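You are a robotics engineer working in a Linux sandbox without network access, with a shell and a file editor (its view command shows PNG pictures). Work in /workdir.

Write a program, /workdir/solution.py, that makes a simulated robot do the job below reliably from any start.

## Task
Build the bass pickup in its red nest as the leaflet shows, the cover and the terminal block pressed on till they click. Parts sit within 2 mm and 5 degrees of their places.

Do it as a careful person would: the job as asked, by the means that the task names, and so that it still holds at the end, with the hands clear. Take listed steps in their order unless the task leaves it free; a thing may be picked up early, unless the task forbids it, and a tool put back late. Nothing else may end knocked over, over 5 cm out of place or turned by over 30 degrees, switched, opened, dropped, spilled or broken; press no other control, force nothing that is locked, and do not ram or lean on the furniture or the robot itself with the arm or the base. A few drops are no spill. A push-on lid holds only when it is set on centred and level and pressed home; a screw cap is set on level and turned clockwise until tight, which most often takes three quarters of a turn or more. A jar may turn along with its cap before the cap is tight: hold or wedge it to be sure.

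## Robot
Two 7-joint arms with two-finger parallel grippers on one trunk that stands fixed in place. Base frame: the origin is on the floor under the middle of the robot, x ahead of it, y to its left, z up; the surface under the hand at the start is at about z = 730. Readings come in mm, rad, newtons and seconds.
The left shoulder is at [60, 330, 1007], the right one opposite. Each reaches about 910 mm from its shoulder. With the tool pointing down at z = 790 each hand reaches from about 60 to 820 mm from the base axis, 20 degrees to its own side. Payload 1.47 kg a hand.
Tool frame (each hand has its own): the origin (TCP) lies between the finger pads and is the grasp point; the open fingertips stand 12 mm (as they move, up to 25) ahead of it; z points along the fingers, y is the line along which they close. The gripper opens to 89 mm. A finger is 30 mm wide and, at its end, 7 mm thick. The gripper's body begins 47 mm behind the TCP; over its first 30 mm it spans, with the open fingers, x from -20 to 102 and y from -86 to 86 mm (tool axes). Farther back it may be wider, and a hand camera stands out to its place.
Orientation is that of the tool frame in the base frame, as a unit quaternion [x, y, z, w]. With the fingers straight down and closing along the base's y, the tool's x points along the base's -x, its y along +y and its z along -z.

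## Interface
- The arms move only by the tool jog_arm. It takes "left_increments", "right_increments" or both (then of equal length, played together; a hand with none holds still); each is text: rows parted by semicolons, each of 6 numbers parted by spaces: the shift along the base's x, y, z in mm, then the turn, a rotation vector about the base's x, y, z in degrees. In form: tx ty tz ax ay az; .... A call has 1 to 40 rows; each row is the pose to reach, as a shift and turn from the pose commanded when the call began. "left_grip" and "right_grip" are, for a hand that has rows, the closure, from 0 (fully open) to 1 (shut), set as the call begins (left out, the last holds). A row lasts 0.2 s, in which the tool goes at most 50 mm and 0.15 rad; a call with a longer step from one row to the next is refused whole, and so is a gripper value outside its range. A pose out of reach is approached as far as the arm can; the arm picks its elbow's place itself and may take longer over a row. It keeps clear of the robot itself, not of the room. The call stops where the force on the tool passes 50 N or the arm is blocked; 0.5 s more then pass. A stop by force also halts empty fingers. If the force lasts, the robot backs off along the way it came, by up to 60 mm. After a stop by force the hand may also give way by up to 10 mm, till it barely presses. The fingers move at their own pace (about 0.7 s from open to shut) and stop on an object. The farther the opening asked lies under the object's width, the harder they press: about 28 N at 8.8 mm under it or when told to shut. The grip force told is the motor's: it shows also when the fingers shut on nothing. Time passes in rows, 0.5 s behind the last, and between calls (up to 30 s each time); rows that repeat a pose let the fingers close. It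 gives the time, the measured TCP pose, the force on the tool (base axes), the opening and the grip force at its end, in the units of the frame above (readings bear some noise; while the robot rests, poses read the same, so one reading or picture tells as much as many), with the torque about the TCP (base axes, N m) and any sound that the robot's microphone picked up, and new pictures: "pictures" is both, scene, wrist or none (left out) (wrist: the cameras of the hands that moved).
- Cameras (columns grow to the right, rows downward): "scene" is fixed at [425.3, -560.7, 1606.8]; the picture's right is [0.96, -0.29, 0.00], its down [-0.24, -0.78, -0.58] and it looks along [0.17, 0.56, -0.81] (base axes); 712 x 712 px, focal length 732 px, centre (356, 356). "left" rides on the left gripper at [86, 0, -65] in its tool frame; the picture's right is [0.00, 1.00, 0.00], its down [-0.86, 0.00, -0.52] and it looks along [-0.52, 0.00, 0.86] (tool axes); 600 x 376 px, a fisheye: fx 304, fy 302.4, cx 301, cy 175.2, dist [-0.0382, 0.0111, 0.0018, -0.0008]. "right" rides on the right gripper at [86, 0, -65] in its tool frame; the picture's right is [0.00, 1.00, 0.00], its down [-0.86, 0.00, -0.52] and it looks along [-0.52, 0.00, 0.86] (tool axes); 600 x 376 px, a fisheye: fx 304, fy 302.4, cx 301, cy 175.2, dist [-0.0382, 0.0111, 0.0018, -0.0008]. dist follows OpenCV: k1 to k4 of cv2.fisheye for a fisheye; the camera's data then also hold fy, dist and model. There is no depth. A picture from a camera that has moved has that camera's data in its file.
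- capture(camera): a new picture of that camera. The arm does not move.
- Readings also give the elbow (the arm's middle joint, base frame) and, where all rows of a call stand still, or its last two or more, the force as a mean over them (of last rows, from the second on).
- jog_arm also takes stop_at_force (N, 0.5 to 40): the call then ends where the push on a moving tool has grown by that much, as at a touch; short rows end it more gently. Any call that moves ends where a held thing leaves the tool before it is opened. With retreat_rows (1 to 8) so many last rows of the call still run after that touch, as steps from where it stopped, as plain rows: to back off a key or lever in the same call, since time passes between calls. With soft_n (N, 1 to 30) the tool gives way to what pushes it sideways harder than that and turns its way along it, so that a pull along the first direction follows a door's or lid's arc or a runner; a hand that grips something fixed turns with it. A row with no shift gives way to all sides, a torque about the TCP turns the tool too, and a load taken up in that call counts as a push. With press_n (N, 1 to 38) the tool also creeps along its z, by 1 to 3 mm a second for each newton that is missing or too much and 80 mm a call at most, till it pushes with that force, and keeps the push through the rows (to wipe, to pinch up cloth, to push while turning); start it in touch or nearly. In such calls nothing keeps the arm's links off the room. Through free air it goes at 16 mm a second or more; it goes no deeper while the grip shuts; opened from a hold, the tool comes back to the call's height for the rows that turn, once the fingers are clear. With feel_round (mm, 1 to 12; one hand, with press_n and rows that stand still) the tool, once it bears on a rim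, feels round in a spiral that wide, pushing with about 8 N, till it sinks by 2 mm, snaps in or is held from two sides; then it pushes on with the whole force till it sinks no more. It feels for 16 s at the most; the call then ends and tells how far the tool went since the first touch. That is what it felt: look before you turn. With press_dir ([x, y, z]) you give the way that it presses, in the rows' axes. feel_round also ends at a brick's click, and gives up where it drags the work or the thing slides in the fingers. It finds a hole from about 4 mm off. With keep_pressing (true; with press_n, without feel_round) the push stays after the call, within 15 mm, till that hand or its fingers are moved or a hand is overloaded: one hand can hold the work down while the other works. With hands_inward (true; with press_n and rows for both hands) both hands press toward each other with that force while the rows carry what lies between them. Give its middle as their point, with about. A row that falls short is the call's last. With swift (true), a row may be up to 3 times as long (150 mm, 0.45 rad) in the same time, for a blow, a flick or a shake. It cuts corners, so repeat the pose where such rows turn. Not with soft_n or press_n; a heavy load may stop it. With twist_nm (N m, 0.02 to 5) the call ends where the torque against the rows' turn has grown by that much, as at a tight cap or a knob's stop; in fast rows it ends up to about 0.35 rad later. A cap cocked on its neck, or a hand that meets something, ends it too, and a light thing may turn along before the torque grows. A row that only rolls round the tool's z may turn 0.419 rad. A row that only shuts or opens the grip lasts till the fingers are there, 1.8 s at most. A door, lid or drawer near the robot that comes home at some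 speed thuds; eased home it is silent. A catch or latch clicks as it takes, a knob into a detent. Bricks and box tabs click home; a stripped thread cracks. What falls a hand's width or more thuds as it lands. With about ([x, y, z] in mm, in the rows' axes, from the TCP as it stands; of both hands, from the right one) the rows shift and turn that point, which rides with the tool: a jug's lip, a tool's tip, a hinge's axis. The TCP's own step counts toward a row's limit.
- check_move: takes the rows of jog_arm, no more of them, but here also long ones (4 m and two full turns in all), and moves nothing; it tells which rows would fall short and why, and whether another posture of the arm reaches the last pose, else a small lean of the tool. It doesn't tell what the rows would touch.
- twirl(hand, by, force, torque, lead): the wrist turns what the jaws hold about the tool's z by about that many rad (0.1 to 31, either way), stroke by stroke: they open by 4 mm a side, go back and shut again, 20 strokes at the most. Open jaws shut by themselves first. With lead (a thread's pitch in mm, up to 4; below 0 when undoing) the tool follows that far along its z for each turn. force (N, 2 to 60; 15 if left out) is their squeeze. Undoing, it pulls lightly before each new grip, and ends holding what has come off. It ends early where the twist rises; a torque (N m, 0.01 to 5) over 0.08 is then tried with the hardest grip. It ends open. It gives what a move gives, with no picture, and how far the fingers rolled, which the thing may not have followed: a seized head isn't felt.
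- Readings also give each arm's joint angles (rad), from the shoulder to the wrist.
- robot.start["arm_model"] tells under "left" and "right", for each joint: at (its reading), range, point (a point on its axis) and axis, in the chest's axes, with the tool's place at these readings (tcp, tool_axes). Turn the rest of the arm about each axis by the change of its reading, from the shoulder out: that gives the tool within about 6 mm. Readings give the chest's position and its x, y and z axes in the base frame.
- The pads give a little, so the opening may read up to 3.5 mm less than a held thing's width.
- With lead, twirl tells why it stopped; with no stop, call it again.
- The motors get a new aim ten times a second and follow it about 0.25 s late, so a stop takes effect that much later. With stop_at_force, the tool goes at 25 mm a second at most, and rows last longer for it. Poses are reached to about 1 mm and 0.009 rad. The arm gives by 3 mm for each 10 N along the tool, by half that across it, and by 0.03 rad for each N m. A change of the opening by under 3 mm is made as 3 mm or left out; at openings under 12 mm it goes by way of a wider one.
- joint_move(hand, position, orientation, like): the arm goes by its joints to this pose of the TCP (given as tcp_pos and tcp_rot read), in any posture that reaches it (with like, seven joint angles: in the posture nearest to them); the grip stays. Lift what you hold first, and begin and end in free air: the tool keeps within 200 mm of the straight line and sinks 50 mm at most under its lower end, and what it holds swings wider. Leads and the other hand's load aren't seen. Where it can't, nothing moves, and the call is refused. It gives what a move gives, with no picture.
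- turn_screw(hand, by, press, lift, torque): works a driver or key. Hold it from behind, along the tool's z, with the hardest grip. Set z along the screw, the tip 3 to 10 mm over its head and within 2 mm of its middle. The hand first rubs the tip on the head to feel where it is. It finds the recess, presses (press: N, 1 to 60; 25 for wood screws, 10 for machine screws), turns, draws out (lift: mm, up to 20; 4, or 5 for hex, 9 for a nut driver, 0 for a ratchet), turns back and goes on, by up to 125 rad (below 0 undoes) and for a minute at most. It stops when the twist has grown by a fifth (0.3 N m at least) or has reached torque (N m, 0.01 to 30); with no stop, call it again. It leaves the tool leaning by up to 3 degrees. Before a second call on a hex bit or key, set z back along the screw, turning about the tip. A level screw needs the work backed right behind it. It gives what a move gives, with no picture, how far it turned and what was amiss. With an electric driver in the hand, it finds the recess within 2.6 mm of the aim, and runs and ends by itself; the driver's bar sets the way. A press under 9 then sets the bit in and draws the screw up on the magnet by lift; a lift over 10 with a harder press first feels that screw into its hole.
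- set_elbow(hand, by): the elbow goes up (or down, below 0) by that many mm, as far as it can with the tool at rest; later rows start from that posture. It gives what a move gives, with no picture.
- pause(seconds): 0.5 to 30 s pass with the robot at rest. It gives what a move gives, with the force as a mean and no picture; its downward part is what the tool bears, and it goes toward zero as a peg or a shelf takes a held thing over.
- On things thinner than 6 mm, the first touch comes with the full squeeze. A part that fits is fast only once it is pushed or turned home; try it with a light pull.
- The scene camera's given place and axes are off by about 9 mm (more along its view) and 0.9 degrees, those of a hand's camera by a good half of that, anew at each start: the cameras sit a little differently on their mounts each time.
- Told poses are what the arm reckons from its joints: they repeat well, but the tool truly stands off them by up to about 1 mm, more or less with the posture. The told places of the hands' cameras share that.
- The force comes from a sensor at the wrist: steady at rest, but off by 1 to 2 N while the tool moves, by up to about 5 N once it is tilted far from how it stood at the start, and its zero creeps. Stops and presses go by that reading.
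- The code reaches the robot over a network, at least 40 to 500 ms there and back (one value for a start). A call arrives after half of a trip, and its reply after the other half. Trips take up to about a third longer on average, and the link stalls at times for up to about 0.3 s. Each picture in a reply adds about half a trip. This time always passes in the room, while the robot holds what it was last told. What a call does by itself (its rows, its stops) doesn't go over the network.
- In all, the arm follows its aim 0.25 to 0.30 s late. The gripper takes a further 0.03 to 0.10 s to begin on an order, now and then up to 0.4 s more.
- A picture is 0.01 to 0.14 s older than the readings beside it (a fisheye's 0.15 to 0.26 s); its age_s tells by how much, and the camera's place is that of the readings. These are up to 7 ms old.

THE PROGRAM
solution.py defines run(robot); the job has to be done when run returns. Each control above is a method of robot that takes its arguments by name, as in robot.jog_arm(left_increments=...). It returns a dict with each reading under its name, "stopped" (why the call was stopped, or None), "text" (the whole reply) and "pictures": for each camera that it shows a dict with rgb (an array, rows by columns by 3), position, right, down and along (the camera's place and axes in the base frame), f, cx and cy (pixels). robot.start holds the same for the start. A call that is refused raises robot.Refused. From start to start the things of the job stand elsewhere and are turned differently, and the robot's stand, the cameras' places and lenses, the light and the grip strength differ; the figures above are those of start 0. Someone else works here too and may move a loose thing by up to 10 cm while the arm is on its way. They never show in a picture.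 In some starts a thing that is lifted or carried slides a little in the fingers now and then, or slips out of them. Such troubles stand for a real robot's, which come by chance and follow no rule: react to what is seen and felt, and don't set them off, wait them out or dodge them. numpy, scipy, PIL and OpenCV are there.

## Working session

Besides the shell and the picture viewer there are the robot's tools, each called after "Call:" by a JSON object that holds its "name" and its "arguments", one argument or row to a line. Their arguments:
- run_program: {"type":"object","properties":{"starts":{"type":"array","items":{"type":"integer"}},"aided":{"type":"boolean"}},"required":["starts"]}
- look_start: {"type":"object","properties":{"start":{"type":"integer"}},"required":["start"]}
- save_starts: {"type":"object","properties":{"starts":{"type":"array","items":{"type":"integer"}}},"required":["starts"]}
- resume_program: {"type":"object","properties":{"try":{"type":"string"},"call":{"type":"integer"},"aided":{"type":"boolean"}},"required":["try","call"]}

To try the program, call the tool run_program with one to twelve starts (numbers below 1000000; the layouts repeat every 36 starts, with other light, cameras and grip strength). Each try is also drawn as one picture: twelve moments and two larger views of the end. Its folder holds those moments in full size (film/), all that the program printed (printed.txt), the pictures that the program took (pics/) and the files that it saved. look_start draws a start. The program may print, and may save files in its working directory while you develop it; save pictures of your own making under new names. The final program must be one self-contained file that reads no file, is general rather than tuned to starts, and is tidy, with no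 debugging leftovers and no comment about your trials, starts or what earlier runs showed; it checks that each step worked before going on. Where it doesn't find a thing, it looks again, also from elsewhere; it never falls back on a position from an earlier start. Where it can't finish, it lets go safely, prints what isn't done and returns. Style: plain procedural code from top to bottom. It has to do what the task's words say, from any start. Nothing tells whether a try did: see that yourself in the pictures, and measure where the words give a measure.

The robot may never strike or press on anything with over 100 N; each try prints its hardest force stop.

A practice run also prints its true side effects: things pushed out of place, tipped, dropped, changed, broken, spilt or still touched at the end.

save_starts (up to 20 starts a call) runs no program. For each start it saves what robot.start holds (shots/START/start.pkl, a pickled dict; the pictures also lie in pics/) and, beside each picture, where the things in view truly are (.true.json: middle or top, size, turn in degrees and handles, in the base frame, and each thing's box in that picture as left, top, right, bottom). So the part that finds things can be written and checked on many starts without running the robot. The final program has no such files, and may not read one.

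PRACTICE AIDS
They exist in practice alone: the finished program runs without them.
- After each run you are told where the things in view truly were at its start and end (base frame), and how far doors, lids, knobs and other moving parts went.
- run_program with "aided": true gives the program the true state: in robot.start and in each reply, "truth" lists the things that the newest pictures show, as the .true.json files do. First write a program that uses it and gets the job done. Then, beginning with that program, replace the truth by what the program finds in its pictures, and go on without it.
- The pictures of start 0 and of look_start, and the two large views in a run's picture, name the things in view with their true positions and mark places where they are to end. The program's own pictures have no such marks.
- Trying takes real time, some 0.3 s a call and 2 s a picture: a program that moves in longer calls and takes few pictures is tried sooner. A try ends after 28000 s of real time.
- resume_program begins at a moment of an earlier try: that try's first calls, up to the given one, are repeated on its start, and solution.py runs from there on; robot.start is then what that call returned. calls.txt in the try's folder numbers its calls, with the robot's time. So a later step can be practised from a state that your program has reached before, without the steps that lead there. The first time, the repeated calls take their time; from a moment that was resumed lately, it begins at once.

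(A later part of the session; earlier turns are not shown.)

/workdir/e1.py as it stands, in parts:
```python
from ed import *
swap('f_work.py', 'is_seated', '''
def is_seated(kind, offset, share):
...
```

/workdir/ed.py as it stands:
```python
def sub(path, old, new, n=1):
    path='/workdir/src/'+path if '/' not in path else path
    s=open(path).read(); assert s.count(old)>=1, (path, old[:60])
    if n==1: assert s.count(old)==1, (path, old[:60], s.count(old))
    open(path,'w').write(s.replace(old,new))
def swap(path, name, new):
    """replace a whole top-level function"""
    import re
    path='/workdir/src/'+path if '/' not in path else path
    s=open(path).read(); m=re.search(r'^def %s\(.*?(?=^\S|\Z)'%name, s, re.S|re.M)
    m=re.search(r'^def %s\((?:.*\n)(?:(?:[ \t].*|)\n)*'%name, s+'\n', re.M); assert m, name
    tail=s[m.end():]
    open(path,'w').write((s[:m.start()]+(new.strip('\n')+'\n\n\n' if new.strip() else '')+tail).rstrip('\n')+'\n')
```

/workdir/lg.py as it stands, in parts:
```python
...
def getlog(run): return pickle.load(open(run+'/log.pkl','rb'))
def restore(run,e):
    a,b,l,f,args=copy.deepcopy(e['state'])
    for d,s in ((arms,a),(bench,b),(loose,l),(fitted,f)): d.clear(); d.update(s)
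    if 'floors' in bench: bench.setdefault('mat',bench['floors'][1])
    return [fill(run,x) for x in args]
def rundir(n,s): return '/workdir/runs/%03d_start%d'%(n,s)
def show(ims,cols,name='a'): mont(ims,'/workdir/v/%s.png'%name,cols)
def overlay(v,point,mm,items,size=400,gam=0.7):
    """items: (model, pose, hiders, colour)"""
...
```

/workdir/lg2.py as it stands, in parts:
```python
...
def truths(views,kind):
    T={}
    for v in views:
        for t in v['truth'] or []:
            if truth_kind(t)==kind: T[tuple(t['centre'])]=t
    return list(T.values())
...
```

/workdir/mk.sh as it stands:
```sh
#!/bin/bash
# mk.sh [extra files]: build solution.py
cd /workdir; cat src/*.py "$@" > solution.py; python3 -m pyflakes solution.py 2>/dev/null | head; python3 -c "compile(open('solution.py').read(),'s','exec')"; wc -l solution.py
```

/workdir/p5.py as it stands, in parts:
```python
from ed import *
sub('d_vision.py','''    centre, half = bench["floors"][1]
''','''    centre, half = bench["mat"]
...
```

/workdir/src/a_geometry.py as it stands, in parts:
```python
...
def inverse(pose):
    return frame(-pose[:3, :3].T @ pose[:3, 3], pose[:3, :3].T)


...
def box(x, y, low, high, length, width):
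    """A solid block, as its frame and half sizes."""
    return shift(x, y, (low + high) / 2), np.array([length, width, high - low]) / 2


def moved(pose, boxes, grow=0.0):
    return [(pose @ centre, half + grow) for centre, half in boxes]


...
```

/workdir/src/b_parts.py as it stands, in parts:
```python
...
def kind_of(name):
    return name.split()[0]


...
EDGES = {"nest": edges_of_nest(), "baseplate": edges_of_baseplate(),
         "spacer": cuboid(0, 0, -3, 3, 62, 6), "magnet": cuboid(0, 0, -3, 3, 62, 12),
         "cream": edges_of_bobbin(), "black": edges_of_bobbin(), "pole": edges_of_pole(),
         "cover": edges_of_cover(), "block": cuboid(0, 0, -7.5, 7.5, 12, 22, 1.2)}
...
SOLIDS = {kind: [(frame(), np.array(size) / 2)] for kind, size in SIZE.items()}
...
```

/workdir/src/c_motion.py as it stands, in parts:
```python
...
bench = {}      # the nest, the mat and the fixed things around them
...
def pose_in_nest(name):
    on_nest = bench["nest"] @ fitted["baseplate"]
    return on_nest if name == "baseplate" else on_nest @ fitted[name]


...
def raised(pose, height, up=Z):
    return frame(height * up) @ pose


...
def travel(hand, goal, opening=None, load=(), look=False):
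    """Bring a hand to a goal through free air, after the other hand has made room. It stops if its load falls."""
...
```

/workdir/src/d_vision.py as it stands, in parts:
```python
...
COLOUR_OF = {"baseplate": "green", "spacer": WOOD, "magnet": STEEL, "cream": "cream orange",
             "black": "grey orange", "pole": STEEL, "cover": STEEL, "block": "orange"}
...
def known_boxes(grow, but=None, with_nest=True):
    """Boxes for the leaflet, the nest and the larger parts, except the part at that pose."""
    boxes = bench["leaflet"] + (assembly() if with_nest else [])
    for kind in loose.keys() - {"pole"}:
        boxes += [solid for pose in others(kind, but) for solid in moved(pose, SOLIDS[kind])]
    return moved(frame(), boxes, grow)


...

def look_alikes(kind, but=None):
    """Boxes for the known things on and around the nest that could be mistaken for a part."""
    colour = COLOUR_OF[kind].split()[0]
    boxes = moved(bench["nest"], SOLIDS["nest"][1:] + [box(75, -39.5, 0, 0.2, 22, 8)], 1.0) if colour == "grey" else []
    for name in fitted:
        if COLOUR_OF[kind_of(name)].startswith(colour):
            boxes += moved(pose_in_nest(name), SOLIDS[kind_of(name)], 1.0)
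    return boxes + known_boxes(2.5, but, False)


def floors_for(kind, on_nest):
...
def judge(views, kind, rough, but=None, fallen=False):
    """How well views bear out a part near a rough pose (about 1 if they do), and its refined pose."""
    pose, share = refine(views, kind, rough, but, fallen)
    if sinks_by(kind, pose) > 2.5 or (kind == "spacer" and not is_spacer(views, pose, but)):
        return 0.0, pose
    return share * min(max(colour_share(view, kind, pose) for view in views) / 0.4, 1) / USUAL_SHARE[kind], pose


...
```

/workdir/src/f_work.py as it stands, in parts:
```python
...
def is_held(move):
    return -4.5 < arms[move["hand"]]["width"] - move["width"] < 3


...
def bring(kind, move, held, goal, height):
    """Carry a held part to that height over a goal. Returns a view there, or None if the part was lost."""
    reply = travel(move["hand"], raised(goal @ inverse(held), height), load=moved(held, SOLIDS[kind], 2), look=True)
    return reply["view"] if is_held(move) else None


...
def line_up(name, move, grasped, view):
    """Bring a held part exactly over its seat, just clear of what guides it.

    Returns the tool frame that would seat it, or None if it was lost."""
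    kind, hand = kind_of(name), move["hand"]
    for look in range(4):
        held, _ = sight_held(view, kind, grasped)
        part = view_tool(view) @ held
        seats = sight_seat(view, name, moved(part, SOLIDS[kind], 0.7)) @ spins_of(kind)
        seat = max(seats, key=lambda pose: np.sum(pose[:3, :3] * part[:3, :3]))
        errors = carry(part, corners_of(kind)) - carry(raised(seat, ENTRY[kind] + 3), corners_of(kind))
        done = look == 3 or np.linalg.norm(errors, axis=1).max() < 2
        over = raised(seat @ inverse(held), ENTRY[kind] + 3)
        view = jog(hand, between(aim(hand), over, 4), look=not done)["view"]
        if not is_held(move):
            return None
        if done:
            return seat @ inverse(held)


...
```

View /workdir/v/a.png

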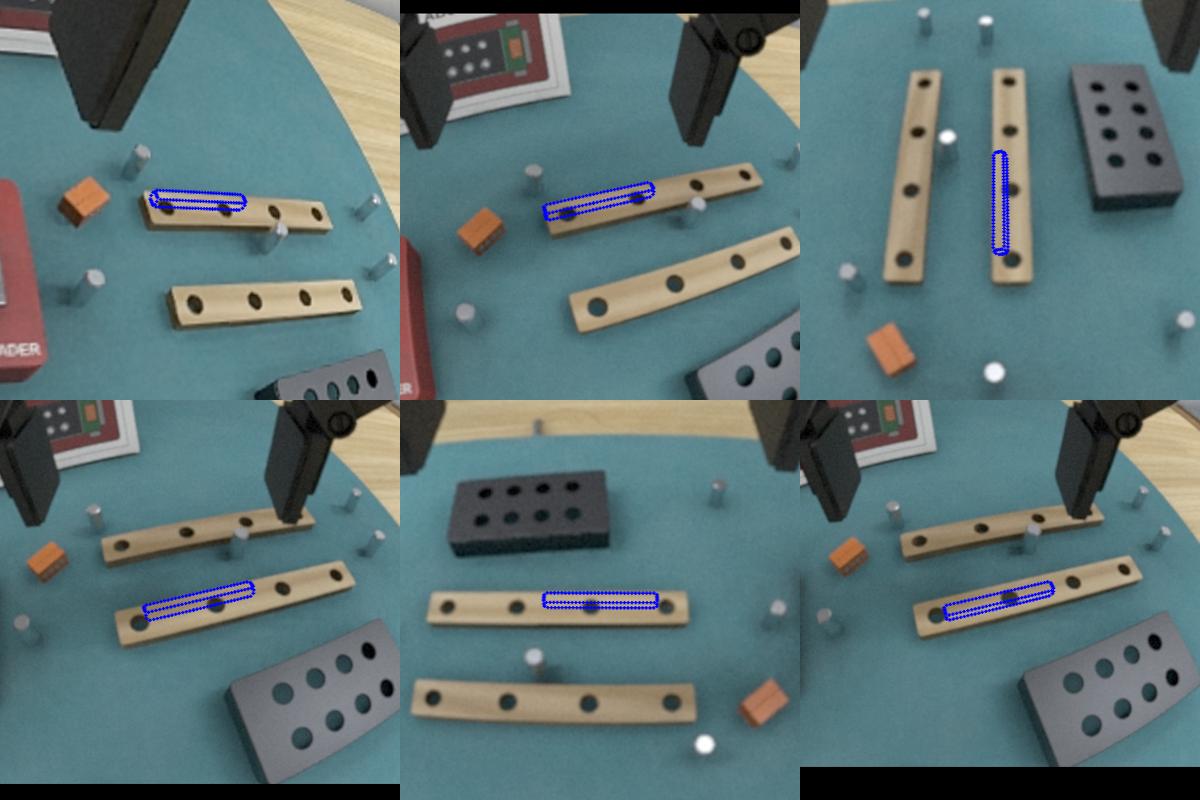

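```bash
cd /workdir && python3 - <<'E'
from ed import *
sub('f_work.py','''    reply = travel(move["hand"], raised(goal @ inverse(held), height), load=moved(held, SOLIDS[kind], 2), look=True)
    return reply["view"] if is_held(move) else None
''','''    if not is_held(move):
        return None
    reply = travel(move["hand"], raised(goal @ inverse(held), height), load=moved(held, SOLIDS[kind], 2), look=True)
    return reply["view"] if is_held(move) else None
''')
swap('d_vision.py','look_alikes','''def look_alikes(kind, but=None):
    """Boxes for the known things that could be mistaken for a part: the nest's steel, long racks and other parts."""
    colour = COLOUR_OF[kind].split()[0]
    boxes = {"grey": moved(bench["nest"], SOLIDS["nest"][1:] + [box(75, -39.5, 0, 0.2, 22, 8)], 1.0),
             "wood": [(centre, half) for centre, half in bench["racks"] if half.max() > 42]}.get(colour, [])
    for name in fitted:
        if COLOUR_OF[kind_of(name)].startswith(colour):
            boxes += moved(pose_in_nest(name), SOLIDS[kind_of(name)], 1.0)
    return boxes + known_boxes(2.5, but, False)
''')
E
./mk.sh dbg.py; sed -n '/install.*cream/,/install.*black/p' runs/029_start303/log.txt | cut -c1-150 | head -14;  sed -n '/install.*cream/,/install.*black/p' runs/029_start292/log.txt | cut -c1-150 | head -18
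cat > t92.py <<'E'
exec(open('/workdir/lg2.py').read())
ims=[]
for s in (303,292):
  d=rundir(29,s); n=0
  for e in getlog(d):
    if e['fn']=='examine' and e['state'][4][1]=='black' and n<3:
        v,k,g=restore(d,e); ims.append(overlay(v,g[:3,3],80,[(EDGES[k],e['result'],[],(255,0,0)),(EDGES[k],g,[],(0,0,255))],400)); n+=1
        print(e['call'],[(t['centre']) for t in truths([v],'black')],e['result'][:3,3])
show(ims,3)
d=rundir(29,306)
for e in getlog(d):
    if e['fn']=='judge' and e['result'][0]>0.5:
        a=restore(d,e); print(e['call'],'%.2f'%judge(*a,fallen=True)[0],end='; ')
print([h.round() for c,h in bench['racks'] if h.max()>12])
E
python3 t92.py
```

```text
2055 solution.py
 296.4 c95 install cream bobbin True ==========
 299.6 c96 examine black #96 [519.24 220.73 753.69] d[-1.61 -1.97  8.  ] lean 0
 302.3 c97 examine black #97 [518.03 219.69 758.18] d[-1.21 -1.04  4.5 ] lean 4
 304.8 c98 examine black #98 [518.43 219.82 759.25] d[0.4  0.13 1.07] lean 3
 310.8 c101 lower free left [0.28 0.36 0.32] F [0.  0.2 0.2]
 312.6 c102 set_opening shut to 0.0
 315.8 c104 take black left tilt 1 cost 1.5 drop 4.9 open 32 seat True w 32.0 FAILED
 328.7 c107 judge black [519.25 224.06 743.1  -13.81 -18.32  74.93] 1.05
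 328.7 c107 search_near black True [519.25 224.06 743.1  -13.81 -18.32  74.93]
 334.6 c108 examine black #108 [519.31 224.05 743.87] d[ 0.07 -0.    0.78] lean 22
 340.5 c111 lower free left [ 0.46 -0.17  0.25] F [0.1 0.3 0.1]
 341.8 c112 set_opening shut to 22.0
 343.6 c113 take black left tilt -5 cost 1.6 drop 4.9 open 32 seat True w 22.0 
 346.7 c114 sight_held black #114 [-0.22 -0.02  0.45 -0.12  0.    0.17] 0.45
 403.3 c130 install cream bobbin True ==========
 410.8 c132 examine black #132 [662.34 259.46 746.31] d[-0.46  2.12  0.  ] lean 0
 417.3 c135 lower free left [-0.1  -0.25 -0.97] F [0.2 0.2 0.2]
 418.7 c136 set_opening shut to 22.1
 420.5 c137 take black left tilt -0 cost 3.9 drop 0.0 open 32 seat False w 22.1 
 423.6 c138 sight_held black #138 [-0.45 -0.21  0.08  0.08 -0.55 -0.2 ] 0.51
 427.8 c140 lower touch left [ 0.44 -0.41  4.79] F [0.2 0.3 0.3]
 433.4 c143 set_down black True
 441.8 c145 examine black #145 [580.19 -40.85 746.31] d[-0.19 -0.52  0.  ] lean 0
 448.0 c148 lower free left [ 0.27 -0.16  0.02] F [ 0.6 -0.2 -0.2]
 449.6 c149 set_opening shut to 0.0
 453.3 c151 take black right tilt -0 cost 1.5 drop 4.9 open 32 seat True w 32.0 FAILED
 467.1 c154 judge black [607.84  16.99 746.31   0.     0.    -1.04] 0.99
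 467.1 c154 search_near black True [607.84  16.99 746.31   0.     0.    -1.04]
 472.2 c155 examine black #155 [607.86  17.28 746.31] d[0.02 0.29 0.  ] lean 0
 478.6 c158 lower free left [-0.1   0.01 -0.38] F [ 0.7  0.  -0.1]
 480.0 c159 set_opening shut to 22.1
 481.9 c160 take black right tilt -0 cost 1.5 drop 4.9 open 32 seat True w 22.1 
96 [[519.0, 224.0, 744.0]] [519.24 220.73 753.69]
97 [[519.0, 224.0, 744.0]] [518.03 219.69 758.18]
98 [[519.0, 224.0, 744.0]] [518.43 219.82 759.25]
132 [[662.0, 259.0, 746.0]] [662.34 259.46 746.31]
145 [[581.0, -41.0, 746.0]] [580.19 -40.85 746.31]
155 [[608.0, 17.0, 746.0]] [607.86  17.28 746.31]
84 0.00; 93 0.00; 97 0.00; 101 0.00; 105 0.00; 110 0.00; 123 0.00; 133 0.00; 137 0.00; 141 0.00; 145 0.00; 149 0.00; 158 0.00; 162 0.00; 166 0.00; 170 0.00; 179 0.00; 188 0.00; 192 0.00; 202 0.00; 208 0.00; 212 0.00; 220 0.00; 226 0.00; [array([78., 13.,  4.]), array([78., 13.,  4.]), array([ 7., 19.,  4.]), array([20.,  6.,  4.])]
```

View /workdir/v/a.png

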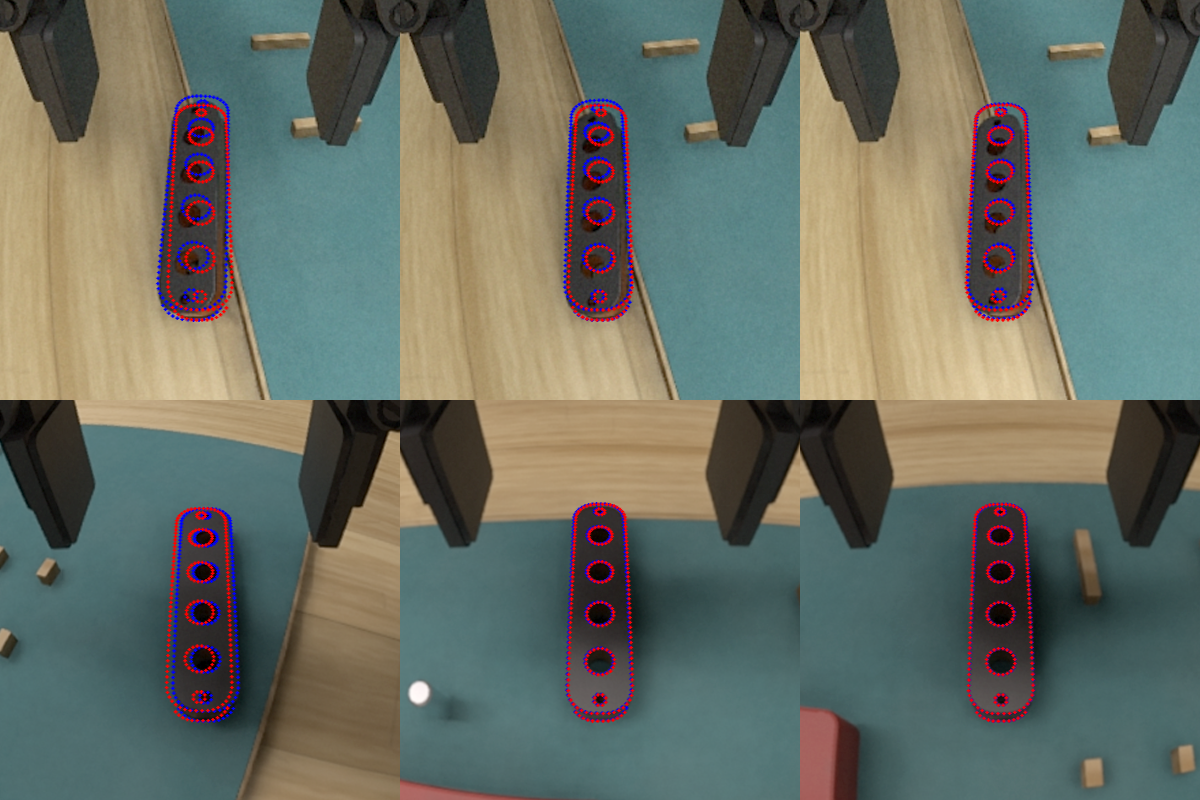

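Call:
{"name": "run_program", "arguments": {
  "starts": [306,307,308,309,310,311,312,313,314,315,316,317],
  "aided": true
}}

```text
start 306: the program ran to its end; ended at 441 s after 129 calls; force stops 0; side effects: none; picture: runs/030_start306/film.png
truly, at the start (base frame, mm): pickup baseplate middle [508.0, -61.0, 748.0], turned 62.0 degrees; bar magnet middle [677.0, 215.0, 751.0], turned -90.0 degrees; maple spacer middle [667.0, 315.0, 751.0], turned -90.0 degrees; maple spacer middle [707.0, 315.0, 751.0], turned -90.0 degrees; black coil bobbin middle [806.0, 106.0, 746.0], turned 77.0 degrees; cream coil bobbin middle [839.0, 346.0, 746.0], turned 118.0 degrees; pole piece middle [611.0, 3.0, 751.0], turned -78.0 degrees; pole piece middle [696.0, -91.0, 751.0], turned 126.0 degrees; pole piece middle [749.0, -340.0, 751.0], turned 178.0 degrees; pole piece middle [604.0, -112.0, 751.0], turned -179.0 degrees; pole piece middle [703.0, -327.0, 751.0], turned -79.0 degrees; pole piece middle [769.0, -139.0, 751.0], turned -73.0 degrees; pole piece middle [516.0, -242.0, 735.0], turned -87.0 degrees; pole piece middle [723.0, -221.0, 751.0], turned -77.0 degrees; pickup cover middle [619.0, -235.0, 750.0], turned 94.0 degrees; terminal block middle [746.0, -103.0, 746.0], turned 34.0 degrees
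truly, at the end (base frame, mm): pickup baseplate middle [703.0, 23.0, 772.0], turned -90.0 degrees; bar magnet middle [677.0, 215.0, 751.0], turned -90.0 degrees; maple spacer middle [760.0, 43.0, 743.0], turned 74.0 degrees; maple spacer middle [723.0, 33.0, 768.0], turned -89.0 degrees; black coil bobbin middle [806.0, 106.0, 746.0], turned 77.0 degrees; cream coil bobbin middle [839.0, 346.0, 746.0], turned 118.0 degrees; pole piece middle [611.0, 3.0, 751.0], turned -78.0 degrees; pole piece middle [696.0, -91.0, 751.0], turned 126.0 degrees; pole piece middle [749.0, -340.0, 751.0], turned 178.0 degrees; pole piece middle [604.0, -112.0, 751.0], turned -179.0 degrees; pole piece middle [703.0, -327.0, 751.0], turned -79.0 degrees; pole piece middle [769.0, -139.0, 751.0], turned -73.0 degrees; pole piece middle [516.0, -242.0, 735.0], turned -87.0 degrees; pole piece middle [723.0, -221.0, 751.0], turned -77.0 degrees; pickup cover middle [619.0, -235.0, 750.0], turned 94.0 degrees; terminal block middle [746.0, -103.0, 746.0], turned 34.0 degrees
Not done: spacer 2, magnet, cream bobbin, black bobbin, pole 1, pole 2, pole 3, pole 4, pole 5, pole 6, pole 7, pole 8, cover, block

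start 307: the program ran to its end; ended at 689 s after 282 calls; force stops 0; side effects: none; picture: runs/030_start307/film.png
truly, at the start (base frame, mm): pickup baseplate middle [510.0, 176.0, 750.0], turned 1.0 degrees; bar magnet middle [627.0, 265.0, 751.0], turned -90.0 degrees; maple spacer middle [617.0, 365.0, 751.0], turned -90.0 degrees; maple spacer middle [657.0, 365.0, 751.0], turned -90.0 degrees; black coil bobbin middle [670.0, 202.0, 746.0], turned 170.0 degrees; cream coil bobbin middle [790.0, 380.0, 746.0], turned -56.0 degrees; pole piece middle [671.0, -278.0, 751.0], turned -93.0 degrees; pole piece middle [736.0, -228.0, 751.0], turned 92.0 degrees; pole piece middle [615.0, -35.0, 751.0], turned 54.0 degrees; pole piece middle [758.0, -166.0, 751.0], turned 29.0 degrees; pole piece middle [724.0, -136.0, 751.0], turned 96.0 degrees; pole piece middle [543.0, 90.0, 751.0], turned -117.0 degrees; pole piece middle [509.0, 17.0, 751.0], turned 94.0 degrees; pole piece middle [462.0, -23.0, 741.0], turned -178.0 degrees; pickup cover middle [563.0, -226.0, 750.0], turned 100.0 degrees; terminal block middle [503.0, -52.0, 746.0], turned -38.0 degrees
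truly, at the end (base frame, mm): pickup baseplate middle [652.0, 73.0, 772.0], turned -90.0 degrees; pole piece middle [664.0, 112.0, 778.0], turned 151.0 degrees; pole piece middle [641.0, 112.0, 778.0], turned 88.0 degrees; pole piece middle [664.0, 93.0, 778.0], turned 51.0 degrees; pole piece middle [641.0, 92.0, 778.0], turned 90.0 degrees; pole piece middle [664.0, 74.0, 778.0], turned 140.0 degrees; pole piece middle [664.0, 55.0, 778.0], turned 16.0 degrees; pole piece middle [641.0, 73.0, 778.0], turned 82.0 degrees; pole piece middle [641.0, 55.0, 779.0], turned -166.0 degrees; pickup cover middle [652.0, 83.0, 777.0], turned 90.0 degrees; terminal block middle [652.0, 19.0, 775.0], turned -90.0 degrees
The pickup is built.

start 308: the program ran to its end; ended at 610 s after 271 calls; force stops 0; side effects: none; picture: runs/030_start308/film.png
truly, at the start (base frame, mm): pickup baseplate middle [495.0, 255.0, 754.0], turned -87.0 degrees; bar magnet middle [627.0, 165.0, 751.0], turned -90.0 degrees; maple spacer middle [617.0, 265.0, 751.0], turned -90.0 degrees; maple spacer middle [657.0, 265.0, 751.0], turned -90.0 degrees; black coil bobbin middle [747.0, -118.0, 746.0], turned 77.0 degrees; cream coil bobbin middle [779.0, 300.0, 746.0], turned 32.0 degrees; pole piece middle [464.0, -155.0, 741.0], turned 55.0 degrees; pole piece middle [610.0, -268.0, 751.0], turned -166.0 degrees; pole piece middle [718.0, -372.0, 751.0], turned 28.0 degrees; pole piece middle [483.0, -248.0, 751.0], turned -70.0 degrees; pole piece middle [730.0, -27.0, 751.0], turned -9.0 degrees; pole piece middle [470.0, -310.0, 741.0], turned 78.0 degrees; pole piece middle [626.0, -375.0, 751.0], turned -95.0 degrees; pole piece middle [492.0, -163.0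, 751.0], turned -4.0 degrees; pickup cover middle [504.0, -6.0, 750.0], turned 140.0 degrees; terminal block middle [761.0, -363.0, 746.0], turned 93.0 degrees
truly, at the end (base frame, mm): pickup baseplate middle [653.0, -27.0, 772.0], turned -90.0 degrees; bar magnet middle [653.0, -17.0, 768.0], turned -90.0 degrees; maple spacer middle [633.0, -17.0, 768.0], turned -89.0 degrees; black coil bobbin middle [641.0, -16.0, 778.0], turned 90.0 degrees; cream coil bobbin middle [664.0, -17.0, 778.0], turned -90.0 degrees; pole piece middle [641.0, -45.0, 779.0], turned 81.0 degrees; pole piece middle [664.0, -26.0, 778.0], turned -136.0 degrees; pole piece middle [664.0, -45.0, 778.0], turned 24.0 degrees; pole piece middle [641.0, -7.0, 778.0], turned -16.0 degrees; pole piece middle [664.0, -7.0, 778.0], turned 47.0 degrees; pole piece middle [641.0, -26.0, 778.0], turned 76.0 degrees; pole piece middle [664.0, 12.0, 778.0], turned 104.0 degrees; pole piece middle [641.0, 12.0, 778.0], turned -97.0 degrees; pickup cover middle [653.0, -17.0, 777.0], turned -89.0 degrees; terminal block middle [653.0, -81.0, 775.0], turned -89.0 degrees
The pickup is built.

start 309: the program ran to its end; ended at 655 s after 294 calls; force stops 0; side effects: none; picture: runs/030_start309/film.png
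truly, at the start (base frame, mm): pickup baseplate middle [535.0, 281.0, 755.0], turned 110.0 degrees; bar magnet middle [627.0, 165.0, 751.0], turned -90.0 degrees; maple spacer middle [617.0, 265.0, 751.0], turned -90.0 degrees; maple spacer middle [657.0, 265.0, 751.0], turned -90.0 degrees; black coil bobbin middle [532.0, 46.0, 746.0], turned 140.0 degrees; cream coil bobbin middle [772.0, 252.0, 746.0], turned 88.0 degrees; pole piece middle [747.0, -4.0, 751.0], turned -69.0 degrees; pole piece middle [446.0, -201.0, 741.0], turned -152.0 degrees; pole piece middle [730.0, -299.0, 751.0], turned -52.0 degrees; pole piece middle [600.0, -184.0, 751.0], turned -91.0 degrees; pole piece middle [575.0, -118.0, 751.0], turned 139.0 degrees; pole piece middle [726.0, -136.0, 751.0], turned -103.0 degrees; pole piece middle [670.0, -193.0, 751.0], turned -132.0 degrees; pole piece middle [460.0, -103.0, 741.0], turned 150.0 degrees; pickup cover middle [725.0, -416.0, 750.0], turned 7.0 degrees; terminal block middle [463.0, -274.0, 737.0], turned -151.0 degrees
truly, at the end (base frame, mm): pickup baseplate middle [653.0, -26.0, 772.0], turned -90.0 degrees; pole piece middle [664.0, 12.0, 778.0], turned -107.0 degrees; pole piece middle [642.0, -45.0, 778.0], turned -126.0 degrees; pole piece middle [664.0, -45.0, 778.0], turned -14.0 degrees; pole piece middle [664.0, -7.0, 778.0], turned -152.0 degrees; pole piece middle [642.0, 12.0, 778.0], turned 47.0 degrees; pole piece middle [664.0, -26.0, 778.0], turned -131.0 degrees; pole piece middle [642.0, -7.0, 778.0], turned -74.0 degrees; pole piece middle [642.0, -26.0, 778.0], turned 151.0 degrees; pickup cover middle [653.0, -16.0, 777.0], turned 90.0 degrees; terminal block middle [653.0, -80.0, 775.0], turned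 -90.0 degrees
The pickup is built.

start 310: the program ran to its end; ended at 889 s after 368 calls; force stops 0; side effects: none; picture: runs/030_start310/film.png
truly, at the start (base frame, mm): pickup baseplate middle [453.0, -27.0, 747.0], turned -107.0 degrees; bar magnet middle [627.0, 165.0, 751.0], turned -90.0 degrees; maple spacer middle [617.0, 265.0, 751.0], turned -90.0 degrees; maple spacer middle [657.0, 265.0, 751.0], turned -90.0 degrees; black coil bobbin middle [720.0, 90.0, 746.0], turned 176.0 degrees; cream coil bobbin middle [802.0, 310.0, 746.0], turned 21.0 degrees; pole piece middle [515.0, -334.0, 751.0], turned -22.0 degrees; pole piece middle [566.0, -38.0, 751.0], turned -26.0 degrees; pole piece middle [744.0, -219.0, 751.0], turned -15.0 degrees; pole piece middle [464.0, -275.0, 741.0], turned -96.0 degrees; pole piece middle [562.0, 53.0, 751.0], turned -76.0 degrees; pole piece middle [534.0, -5.0, 751.0], turned -44.0 degrees; pole piece middle [527.0, -135.0, 751.0], turned -123.0 degrees; pole piece middle [561.0, -286.0, 751.0], turned -23.0 degrees; pickup cover middle [537.0, -211.0, 750.0], turned 14.0 degrees; terminal block middle [582.0, 7.0, 746.0], turned 132.0 degrees
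truly, at the end (base frame, mm): pickup baseplate middle [653.0, -26.0, 772.0], turned -90.0 degrees; pole piece middle [641.0, -7.0, 778.0], turned 44.0 degrees; pole piece middle [665.0, 12.0, 778.0], turned -106.0 degrees; pole piece middle [642.0, -26.0, 778.0], turned -15.0 degrees; pole piece middle [642.0, -45.0, 778.0], turned -69.0 degrees; pole piece middle [665.0, -45.0, 778.0], turned -75.0 degrees; pole piece middle [641.0, 12.0, 778.0], turned -134.0 degrees; pole piece middle [665.0, -26.0, 778.0], turned -97.0 degrees; pole piece middle [665.0, -7.0, 778.0], turned -101.0 degrees; pickup cover middle [653.0, -16.0, 777.0], turned -90.0 degrees; terminal block middle [653.0, -80.0, 775.0], turned 90.0 degrees
The pickup is built.

start 311: the program ran to its end; ended at 760 s after 325 calls; force stops 0; side effects: none; picture: runs/030_start311/film.png
truly, at the start (base frame, mm): pickup baseplate middle [494.0, 79.0, 750.0], turned 99.0 degrees; bar magnet middle [627.0, 265.0, 751.0], turned -90.0 degrees; maple spacer middle [617.0, 365.0, 751.0], turned -90.0 degrees; maple spacer middle [657.0, 365.0, 751.0], turned -90.0 degrees; black coil bobbin middle [619.0, 465.0, 746.0], turned -170.0 degrees; cream coil bobbin middle [783.0, 309.0, 746.0], turned -90.0 degrees; pole piece middle [642.0, -276.0, 751.0], turned -178.0 degrees; pole piece middle [684.0, -80.0, 751.0], turned 49.0 degrees; pole piece middle [661.0, -151.0, 751.0], turned 44.0 degrees; pole piece middle [491.0, -48.0, 751.0], turned -120.0 degrees; pole piece middle [570.0, -251.0, 751.0], turned 7.0 degrees; pole piece middle [735.0, -78.0, 751.0], turned 127.0 degrees; pole piece middle [605.0, -158.0, 751.0], turned 57.0 degrees; pole piece middle [741.0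, -269.0, 751.0], turned 70.0 degrees; pickup cover middle [503.0, -131.0, 750.0], turned -23.0 degrees; terminal block middle [594.0, -283.0, 746.0], turned -180.0 degrees
truly, at the end (base frame, mm): pickup baseplate middle [652.0, 73.0, 772.0], turned -90.0 degrees; black coil bobbin middle [641.0, 83.0, 778.0], turned 90.0 degrees; cream coil bobbin middle [664.0, 82.0, 778.0], turned -90.0 degrees; pole piece middle [664.0, 92.0, 778.0], turned -147.0 degrees; pole piece middle [641.0, 92.0, 778.0], turned 109.0 degrees; pole piece middle [642.0, 73.0, 778.0], turned 30.0 degrees; pole piece middle [641.0, 54.0, 779.0], turned -105.0 degrees; pole piece middle [664.0, 111.0, 778.0], turned -124.0 degrees; pole piece middle [664.0, 73.0, 778.0], turned 124.0 degrees; pole piece middle [664.0, 54.0, 778.0], turned 76.0 degrees; pole piece middle [641.0, 111.0, 778.0], turned 11.0 degrees; pickup cover middle [652.0, 83.0, 777.0], turned -89.0 degrees; terminal block middle [653.0, 19.0, 775.0], turned -90.0 degrees
The pickup is built.

start 312: the program ran to its end; ended at 591 s after 261 calls; force stops 0; side effects: none; picture: runs/030_start312/film.png
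truly, at the start (base frame, mm): pickup baseplate middle [535.0, 81.0, 750.0], turned 111.0 degrees; bar magnet middle [627.0, 165.0, 751.0], turned -90.0 degrees; maple spacer middle [617.0, 265.0, 751.0], turned -90.0 degrees; maple spacer middle [657.0, 265.0, 751.0], turned -90.0 degrees; black coil bobbin middle [687.0, 191.0, 746.0], turned -88.0 degrees; cream coil bobbin middle [827.0, 272.0, 746.0], turned -169.0 degrees; pole piece middle [510.0, -331.0, 751.0], turned 109.0 degrees; pole piece middle [452.0, -23.0, 741.0], turned -180.0 degrees; pole piece middle [537.0, -131.0, 751.0], turned 127.0 degrees; pole piece middle [465.0, -184.0, 741.0], turned 180.0 degrees; pole piece middle [647.0, -379.0, 751.0], turned 127.0 degrees; pole piece middle [692.0, -382.0, 751.0], turned 59.0 degrees; pole piece middle [731.0, -182.0, 751.0], turned -85.0 degrees; pole piece middle [612.0, -221.0, 751.0], turned 143.0 degrees; pickup cover middle [544.0, -240.0, 750.0], turned -90.0 degrees; terminal block middle [480.0, -219.0, 746.0], turned 170.0 degrees
truly, at the end (base frame, mm): pickup baseplate middle [653.0, -26.0, 772.0], turned -90.0 degrees; bar magnet middle [653.0, -16.0, 768.0], turned -90.0 degrees; maple spacer middle [633.0, -16.0, 768.0], turned -90.0 degrees; black coil bobbin middle [641.0, -17.0, 778.0], turned -90.0 degrees; cream coil bobbin middle [665.0, -16.0, 778.0], turned 90.0 degrees; pole piece middle [642.0, 12.0, 778.0], turned -90.0 degrees; pole piece middle [641.0, -45.0, 779.0], turned -151.0 degrees; pole piece middle [665.0, 12.0, 778.0], turned 48.0 degrees; pole piece middle [642.0, -26.0, 779.0], turned 165.0 degrees; pole piece middle [665.0, -26.0, 778.0], turned 132.0 degrees; pole piece middle [665.0, -45.0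, 778.0], turned 58.0 degrees; pole piece middle [665.0, -7.0, 778.0], turned 37.0 degrees; pole piece middle [642.0, -7.0, 778.0], turned 135.0 degrees; pickup cover middle [653.0, -16.0, 777.0], turned -90.0 degrees; terminal block middle [653.0, -80.0, 775.0], turned -90.0 degrees
The pickup is built.

start 313: the program ran to its end; ended at 651 s after 281 calls; force stops 0; side effects: none; picture: runs/030_start313/film.png
truly, at the start (base frame, mm): pickup baseplate middle [480.0, 120.0, 750.0], turned -81.0 degrees; bar magnet middle [627.0, 165.0, 751.0], turned -90.0 degrees; maple spacer middle [617.0, 265.0, 751.0], turned -90.0 degrees; maple spacer middle [657.0, 265.0, 751.0], turned -90.0 degrees; black coil bobbin middle [585.0, 347.0, 746.0], turned -97.0 degrees; cream coil bobbin middle [824.0, 234.0, 746.0], turned -161.0 degrees; pole piece middle [656.0, 93.0, 751.0], turned 71.0 degrees; pole piece middle [729.0, 81.0, 751.0], turned -177.0 degrees; pole piece middle [672.0, -266.0, 751.0], turned -63.0 degrees; pole piece middle [493.0, -326.0, 751.0], turned 142.0 degrees; pole piece middle [528.0, -99.0, 751.0], turned -132.0 degrees; pole piece middle [493.0, -82.0, 751.0], turned -39.0 degrees; pole piece middle [735.0, -251.0, 751.0], turned 162.0 degrees; pole piece middle [716.0, -165.0, 751.0], turned 119.0 degrees; pickup cover middle [515.0, -202.0, 750.0], turned -84.0 degrees; terminal block middle [618.0, -333.0, 746.0], turned 174.0 degrees
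truly, at the end (base frame, mm): pickup baseplate middle [653.0, -26.0, 772.0], turned -90.0 degrees; black coil bobbin middle [641.0, -16.0, 778.0], turned -90.0 degrees; cream coil bobbin middle [665.0, -16.0, 778.0], turned 90.0 degrees; pole piece middle [665.0, -45.0, 778.0], turned 75.0 degrees; pole piece middle [665.0, -26.0, 778.0], turned 150.0 degrees; pole piece middle [642.0, -26.0, 778.0], turned -67.0 degrees; pole piece middle [665.0, 12.0, 778.0], turned 156.0 degrees; pole piece middle [642.0, -7.0, 778.0], turned 15.0 degrees; pole piece middle [641.0, 12.0, 778.0], turned 85.0 degrees; pole piece middle [665.0, -7.0, 778.0], turned 45.0 degrees; pickup cover middle [653.0, -16.0, 777.0], turned -90.0 degrees; terminal block middle [653.0, -80.0, 775.0], turned -90.0 degrees
The pickup is built.

start 314: the program ran to its end; ended at 719 s after 277 calls; force stops 0; side effects: none; picture: runs/030_start314/film.png
truly, at the start (base frame, mm): pickup baseplate middle [560.0, 322.0, 756.0], turned -147.0 degrees; bar magnet middle [677.0, 265.0, 751.0], turned -90.0 degrees; maple spacer middle [667.0, 365.0, 751.0], turned -90.0 degrees; maple spacer middle [707.0, 365.0, 751.0], turned -90.0 degrees; black coil bobbin middle [581.0, 95.0, 746.0], turned -151.0 degrees; cream coil bobbin middle [829.0, 417.0, 746.0], turned -105.0 degrees; pole piece middle [717.0, -111.0, 751.0], turned -172.0 degrees; pole piece middle [558.0, -239.0, 751.0], turned -141.0 degrees; pole piece middle [571.0, -206.0, 751.0], turned -66.0 degrees; pole piece middle [624.0, -191.0, 751.0], turned 76.0 degrees; pole piece middle [712.0, -230.0, 751.0], turned -76.0 degrees; pole piece middle [670.0, -195.0, 751.0], turned 13.0 degrees; pole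 piece middle [792.0, -21.0, 751.0], turned 179.0 degrees; pole piece middle [688.0, -288.0, 751.0], turned 134.0 degrees; pickup cover middle [758.0, -321.0, 750.0], turned -83.0 degrees; terminal block middle [530.0, -142.0, 746.0], turned -88.0 degrees
truly, at the end (base frame, mm): pickup baseplate middle [703.0, 74.0, 772.0], turned -90.0 degrees; pole piece middle [691.0, 74.0, 779.0], turned -131.0 degrees; pole piece middle [714.0, 55.0, 778.0], turned -104.0 degrees; pole piece middle [714.0, 93.0, 778.0], turned 63.0 degrees; pole piece middle [714.0, 74.0, 778.0], turned 166.0 degrees; pole piece middle [691.0, 112.0, 778.0], turned -89.0 degrees; pole piece middle [692.0, 55.0, 779.0], turned 30.0 degrees; pole piece middle [692.0, 93.0, 778.0], turned 163.0 degrees; pole piece middle [714.0, 112.0, 778.0], turned 39.0 degrees; pickup cover middle [703.0, 84.0, 777.0], turned 89.0 degrees; terminal block middle [703.0, 20.0, 775.0], turned 90.0 degrees
The pickup is built.

start 315: the program ran to its end; ended at 751 s after 303 calls; force stops 0; side effects: none; picture: runs/030_start315/film.png
truly, at the start (base frame, mm): pickup baseplate middle [516.0, 195.0, 757.0], turned 58.0 degrees; bar magnet middle [627.0, 165.0, 751.0], turned -90.0 degrees; maple spacer middle [617.0, 265.0, 751.0], turned -90.0 degrees; maple spacer middle [657.0, 265.0, 751.0], turned -90.0 degrees; black coil bobbin middle [692.0, 359.0, 746.0], turned -97.0 degrees; cream coil bobbin middle [823.0, 290.0, 746.0], turned 173.0 degrees; pole piece middle [576.0, -210.0, 751.0], turned -124.0 degrees; pole piece middle [650.0, -162.0, 751.0], turned -107.0 degrees; pole piece middle [445.0, -182.0, 741.0], turned 112.0 degrees; pole piece middle [456.0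, -106.0, 741.0], turned 141.0 degrees; pole piece middle [485.0, -214.0, 751.0], turned -62.0 degrees; pole piece middle [458.0, -211.0, 741.0], turned 134.0 degrees; pole piece middle [494.0, -52.0, 751.0], turned 96.0 degrees; pole piece middle [581.0, -137.0, 751.0], turned -104.0 degrees; pickup cover middle [637.0, -411.0, 750.0], turned -21.0 degrees; terminal block middle [517.0, -119.0, 746.0], turned -128.0 degrees
truly, at the end (base frame, mm): pickup baseplate middle [653.0, -26.0, 772.0], turned -90.0 degrees; black coil bobbin middle [641.0, -17.0, 778.0], turned -90.0 degrees; cream coil bobbin middle [665.0, -16.0, 778.0], turned 90.0 degrees; pole piece middle [665.0, 12.0, 778.0], turned 13.0 degrees; pole piece middle [665.0, -26.0, 778.0], turned -105.0 degrees; pole piece middle [642.0, -45.0, 778.0], turned -115.0 degrees; pole piece middle [642.0, -7.0, 778.0], turned -90.0 degrees; pole piece middle [642.0, -26.0, 778.0], turned -77.0 degrees; pole piece middle [642.0, 12.0, 778.0], turned -123.0 degrees; pole piece middle [665.0, -7.0, 778.0], turned -118.0 degrees; pickup cover middle [653.0, -16.0, 777.0], turned -90.0 degrees; terminal block middle [653.0, -80.0, 775.0], turned -90.0 degrees
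The pickup is built.

start 316: the program ran to its end; ended at 818 s after 356 calls; force stops 0; side effects: none; picture: runs/030_start316/film.png
truly, at the start (base frame, mm): pickup baseplate middle [492.0, 119.0, 750.0], turned -71.0 degrees; bar magnet middle [627.0, 165.0, 751.0], turned -90.0 degrees; maple spacer middle [617.0, 265.0, 751.0], turned -90.0 degrees; maple spacer middle [657.0, 265.0, 751.0], turned -90.0 degrees; black coil bobbin middle [735.0, 118.0, 746.0], turned 11.0 degrees; cream coil bobbin middle [861.0, 261.0, 746.0], turned 117.0 degrees; pole piece middle [535.0, -336.0, 751.0], turned -174.0 degrees; pole piece middle [505.0, -137.0, 751.0], turned -40.0 degrees; pole piece middle [605.0, -190.0, 751.0], turned 52.0 degrees; pole piece middle [714.0, -367.0, 751.0], turned 177.0 degrees; pole piece middle [514.0, -52.0, 751.0], turned 31.0 degrees; pole piece middle [726.0, -319.0, 751.0], turned 141.0 degrees; pole piece middle [577.0, -185.0, 751.0], turned 176.0 degrees; pole piece middle [462.0, -186.0, 735.0], turned -89.0 degrees; pickup cover middle [455.0, -276.0, 746.0], turned -112.0 degrees; terminal block middle [684.0, -422.0, 746.0], turned 134.0 degrees
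truly, at the end (base frame, mm): pickup baseplate middle [653.0, -27.0, 772.0], turned -90.0 degrees; maple spacer middle [633.0, -17.0, 768.0], turned -90.0 degrees; black coil bobbin middle [642.0, -17.0, 778.0], turned 90.0 degrees; cream coil bobbin middle [664.0, -17.0, 778.0], turned 90.0 degrees; pole piece middle [641.0, -8.0, 778.0], turned -5.0 degrees; pole piece middle [642.0, -27.0, 778.0], turned 115.0 degrees; pole piece middle [664.0, 11.0, 778.0], turned 169.0 degrees; pole piece middle [664.0, -7.0, 778.0], turned 175.0 degrees; pole piece middle [664.0, -26.0, 778.0], turned 170.0 degrees; pole piece middle [641.0, 11.0, 778.0], turned -60.0 degrees; pole piece middle [664.0, -45.0, 778.0], turned 174.0 degrees; pole piece middle [641.0, -46.0, 779.0], turned 15.0 degrees; pickup cover middle [653.0, -17.0, 777.0], turned -90.0 degrees; terminal block middle [653.0, -81.0, 775.0], turned -90.0 degrees
The pickup is built.

start 317: the program ran to its end; ended at 913 s after 360 calls; force stops 0; side effects: none; picture: runs/030_start317/film.png
truly, at the start (base frame, mm): pickup baseplate middle [508.0, 41.0, 750.0], turned 126.0 degrees; bar magnet middle [627.0, 165.0, 751.0], turned -90.0 degrees; maple spacer middle [617.0, 265.0, 751.0], turned -90.0 degrees; maple spacer middle [657.0, 265.0, 751.0], turned -90.0 degrees; black coil bobbin middle [717.0, 331.0, 746.0], turned 0.0 degrees; cream coil bobbin middle [791.0, 246.0, 746.0], turned -23.0 degrees; pole piece middle [505.0, -140.0, 751.0], turned 121.0 degrees; pole piece middle [741.0, -164.0, 751.0], turned -161.0 degrees; pole piece middle [538.0, -365.0, 751.0], turned 15.0 degrees; pole piece middle [694.0, -328.0, 751.0], turned 56.0 degrees; pole piece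 middle [641.0, -358.0, 751.0], turned 22.0 degrees; pole piece middle [525.0, -190.0, 751.0], turned -132.0 degrees; pole piece middle [760.0, -314.0, 751.0], turned 17.0 degrees; pole piece middle [734.0, -401.0, 751.0], turned 12.0 degrees; pickup cover middle [493.0, -310.0, 750.0], turned -4.0 degrees; terminal block middle [433.0, -204.0, 736.0], turned 167.0 degrees
truly, at the end (base frame, mm): pickup baseplate middle [653.0, -26.0, 772.0], turned -90.0 degrees; bar magnet middle [653.0, -16.0, 768.0], turned -90.0 degrees; maple spacer middle [673.0, -16.0, 768.0], turned -90.0 degrees; maple spacer middle [633.0, -16.0, 768.0], turned 90.0 degrees; black coil bobbin middle [641.0, -16.0, 778.0], turned -90.0 degrees; cream coil bobbin middle [664.0, -16.0, 778.0], turned -90.0 degrees; pole piece middle [641.0, -6.0, 778.0], turned 106.0 degrees; pole piece middle [664.0, -7.0, 778.0], turned -30.0 degrees; pole piece middle [664.0, -26.0, 778.0], turned 8.0 degrees; pole piece middle [642.0, -44.0, 778.0], turned 82.0 degrees; pole piece middle [664.0, -45.0, 778.0], turned 106.0 degrees; pole piece middle [664.0, 12.0, 778.0], turned 156.0 degrees; pole piece middle [641.0, 13.0, 778.0], turned -179.0 degrees; pole piece middle [642.0, -25.0, 778.0], turned 15.0 degrees; pickup cover middle [653.0, -16.0, 777.0], turned -90.0 degrees; terminal block middle [653.0, -80.0, 775.0], turned -91.0 degrees
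The pickup is built.
```

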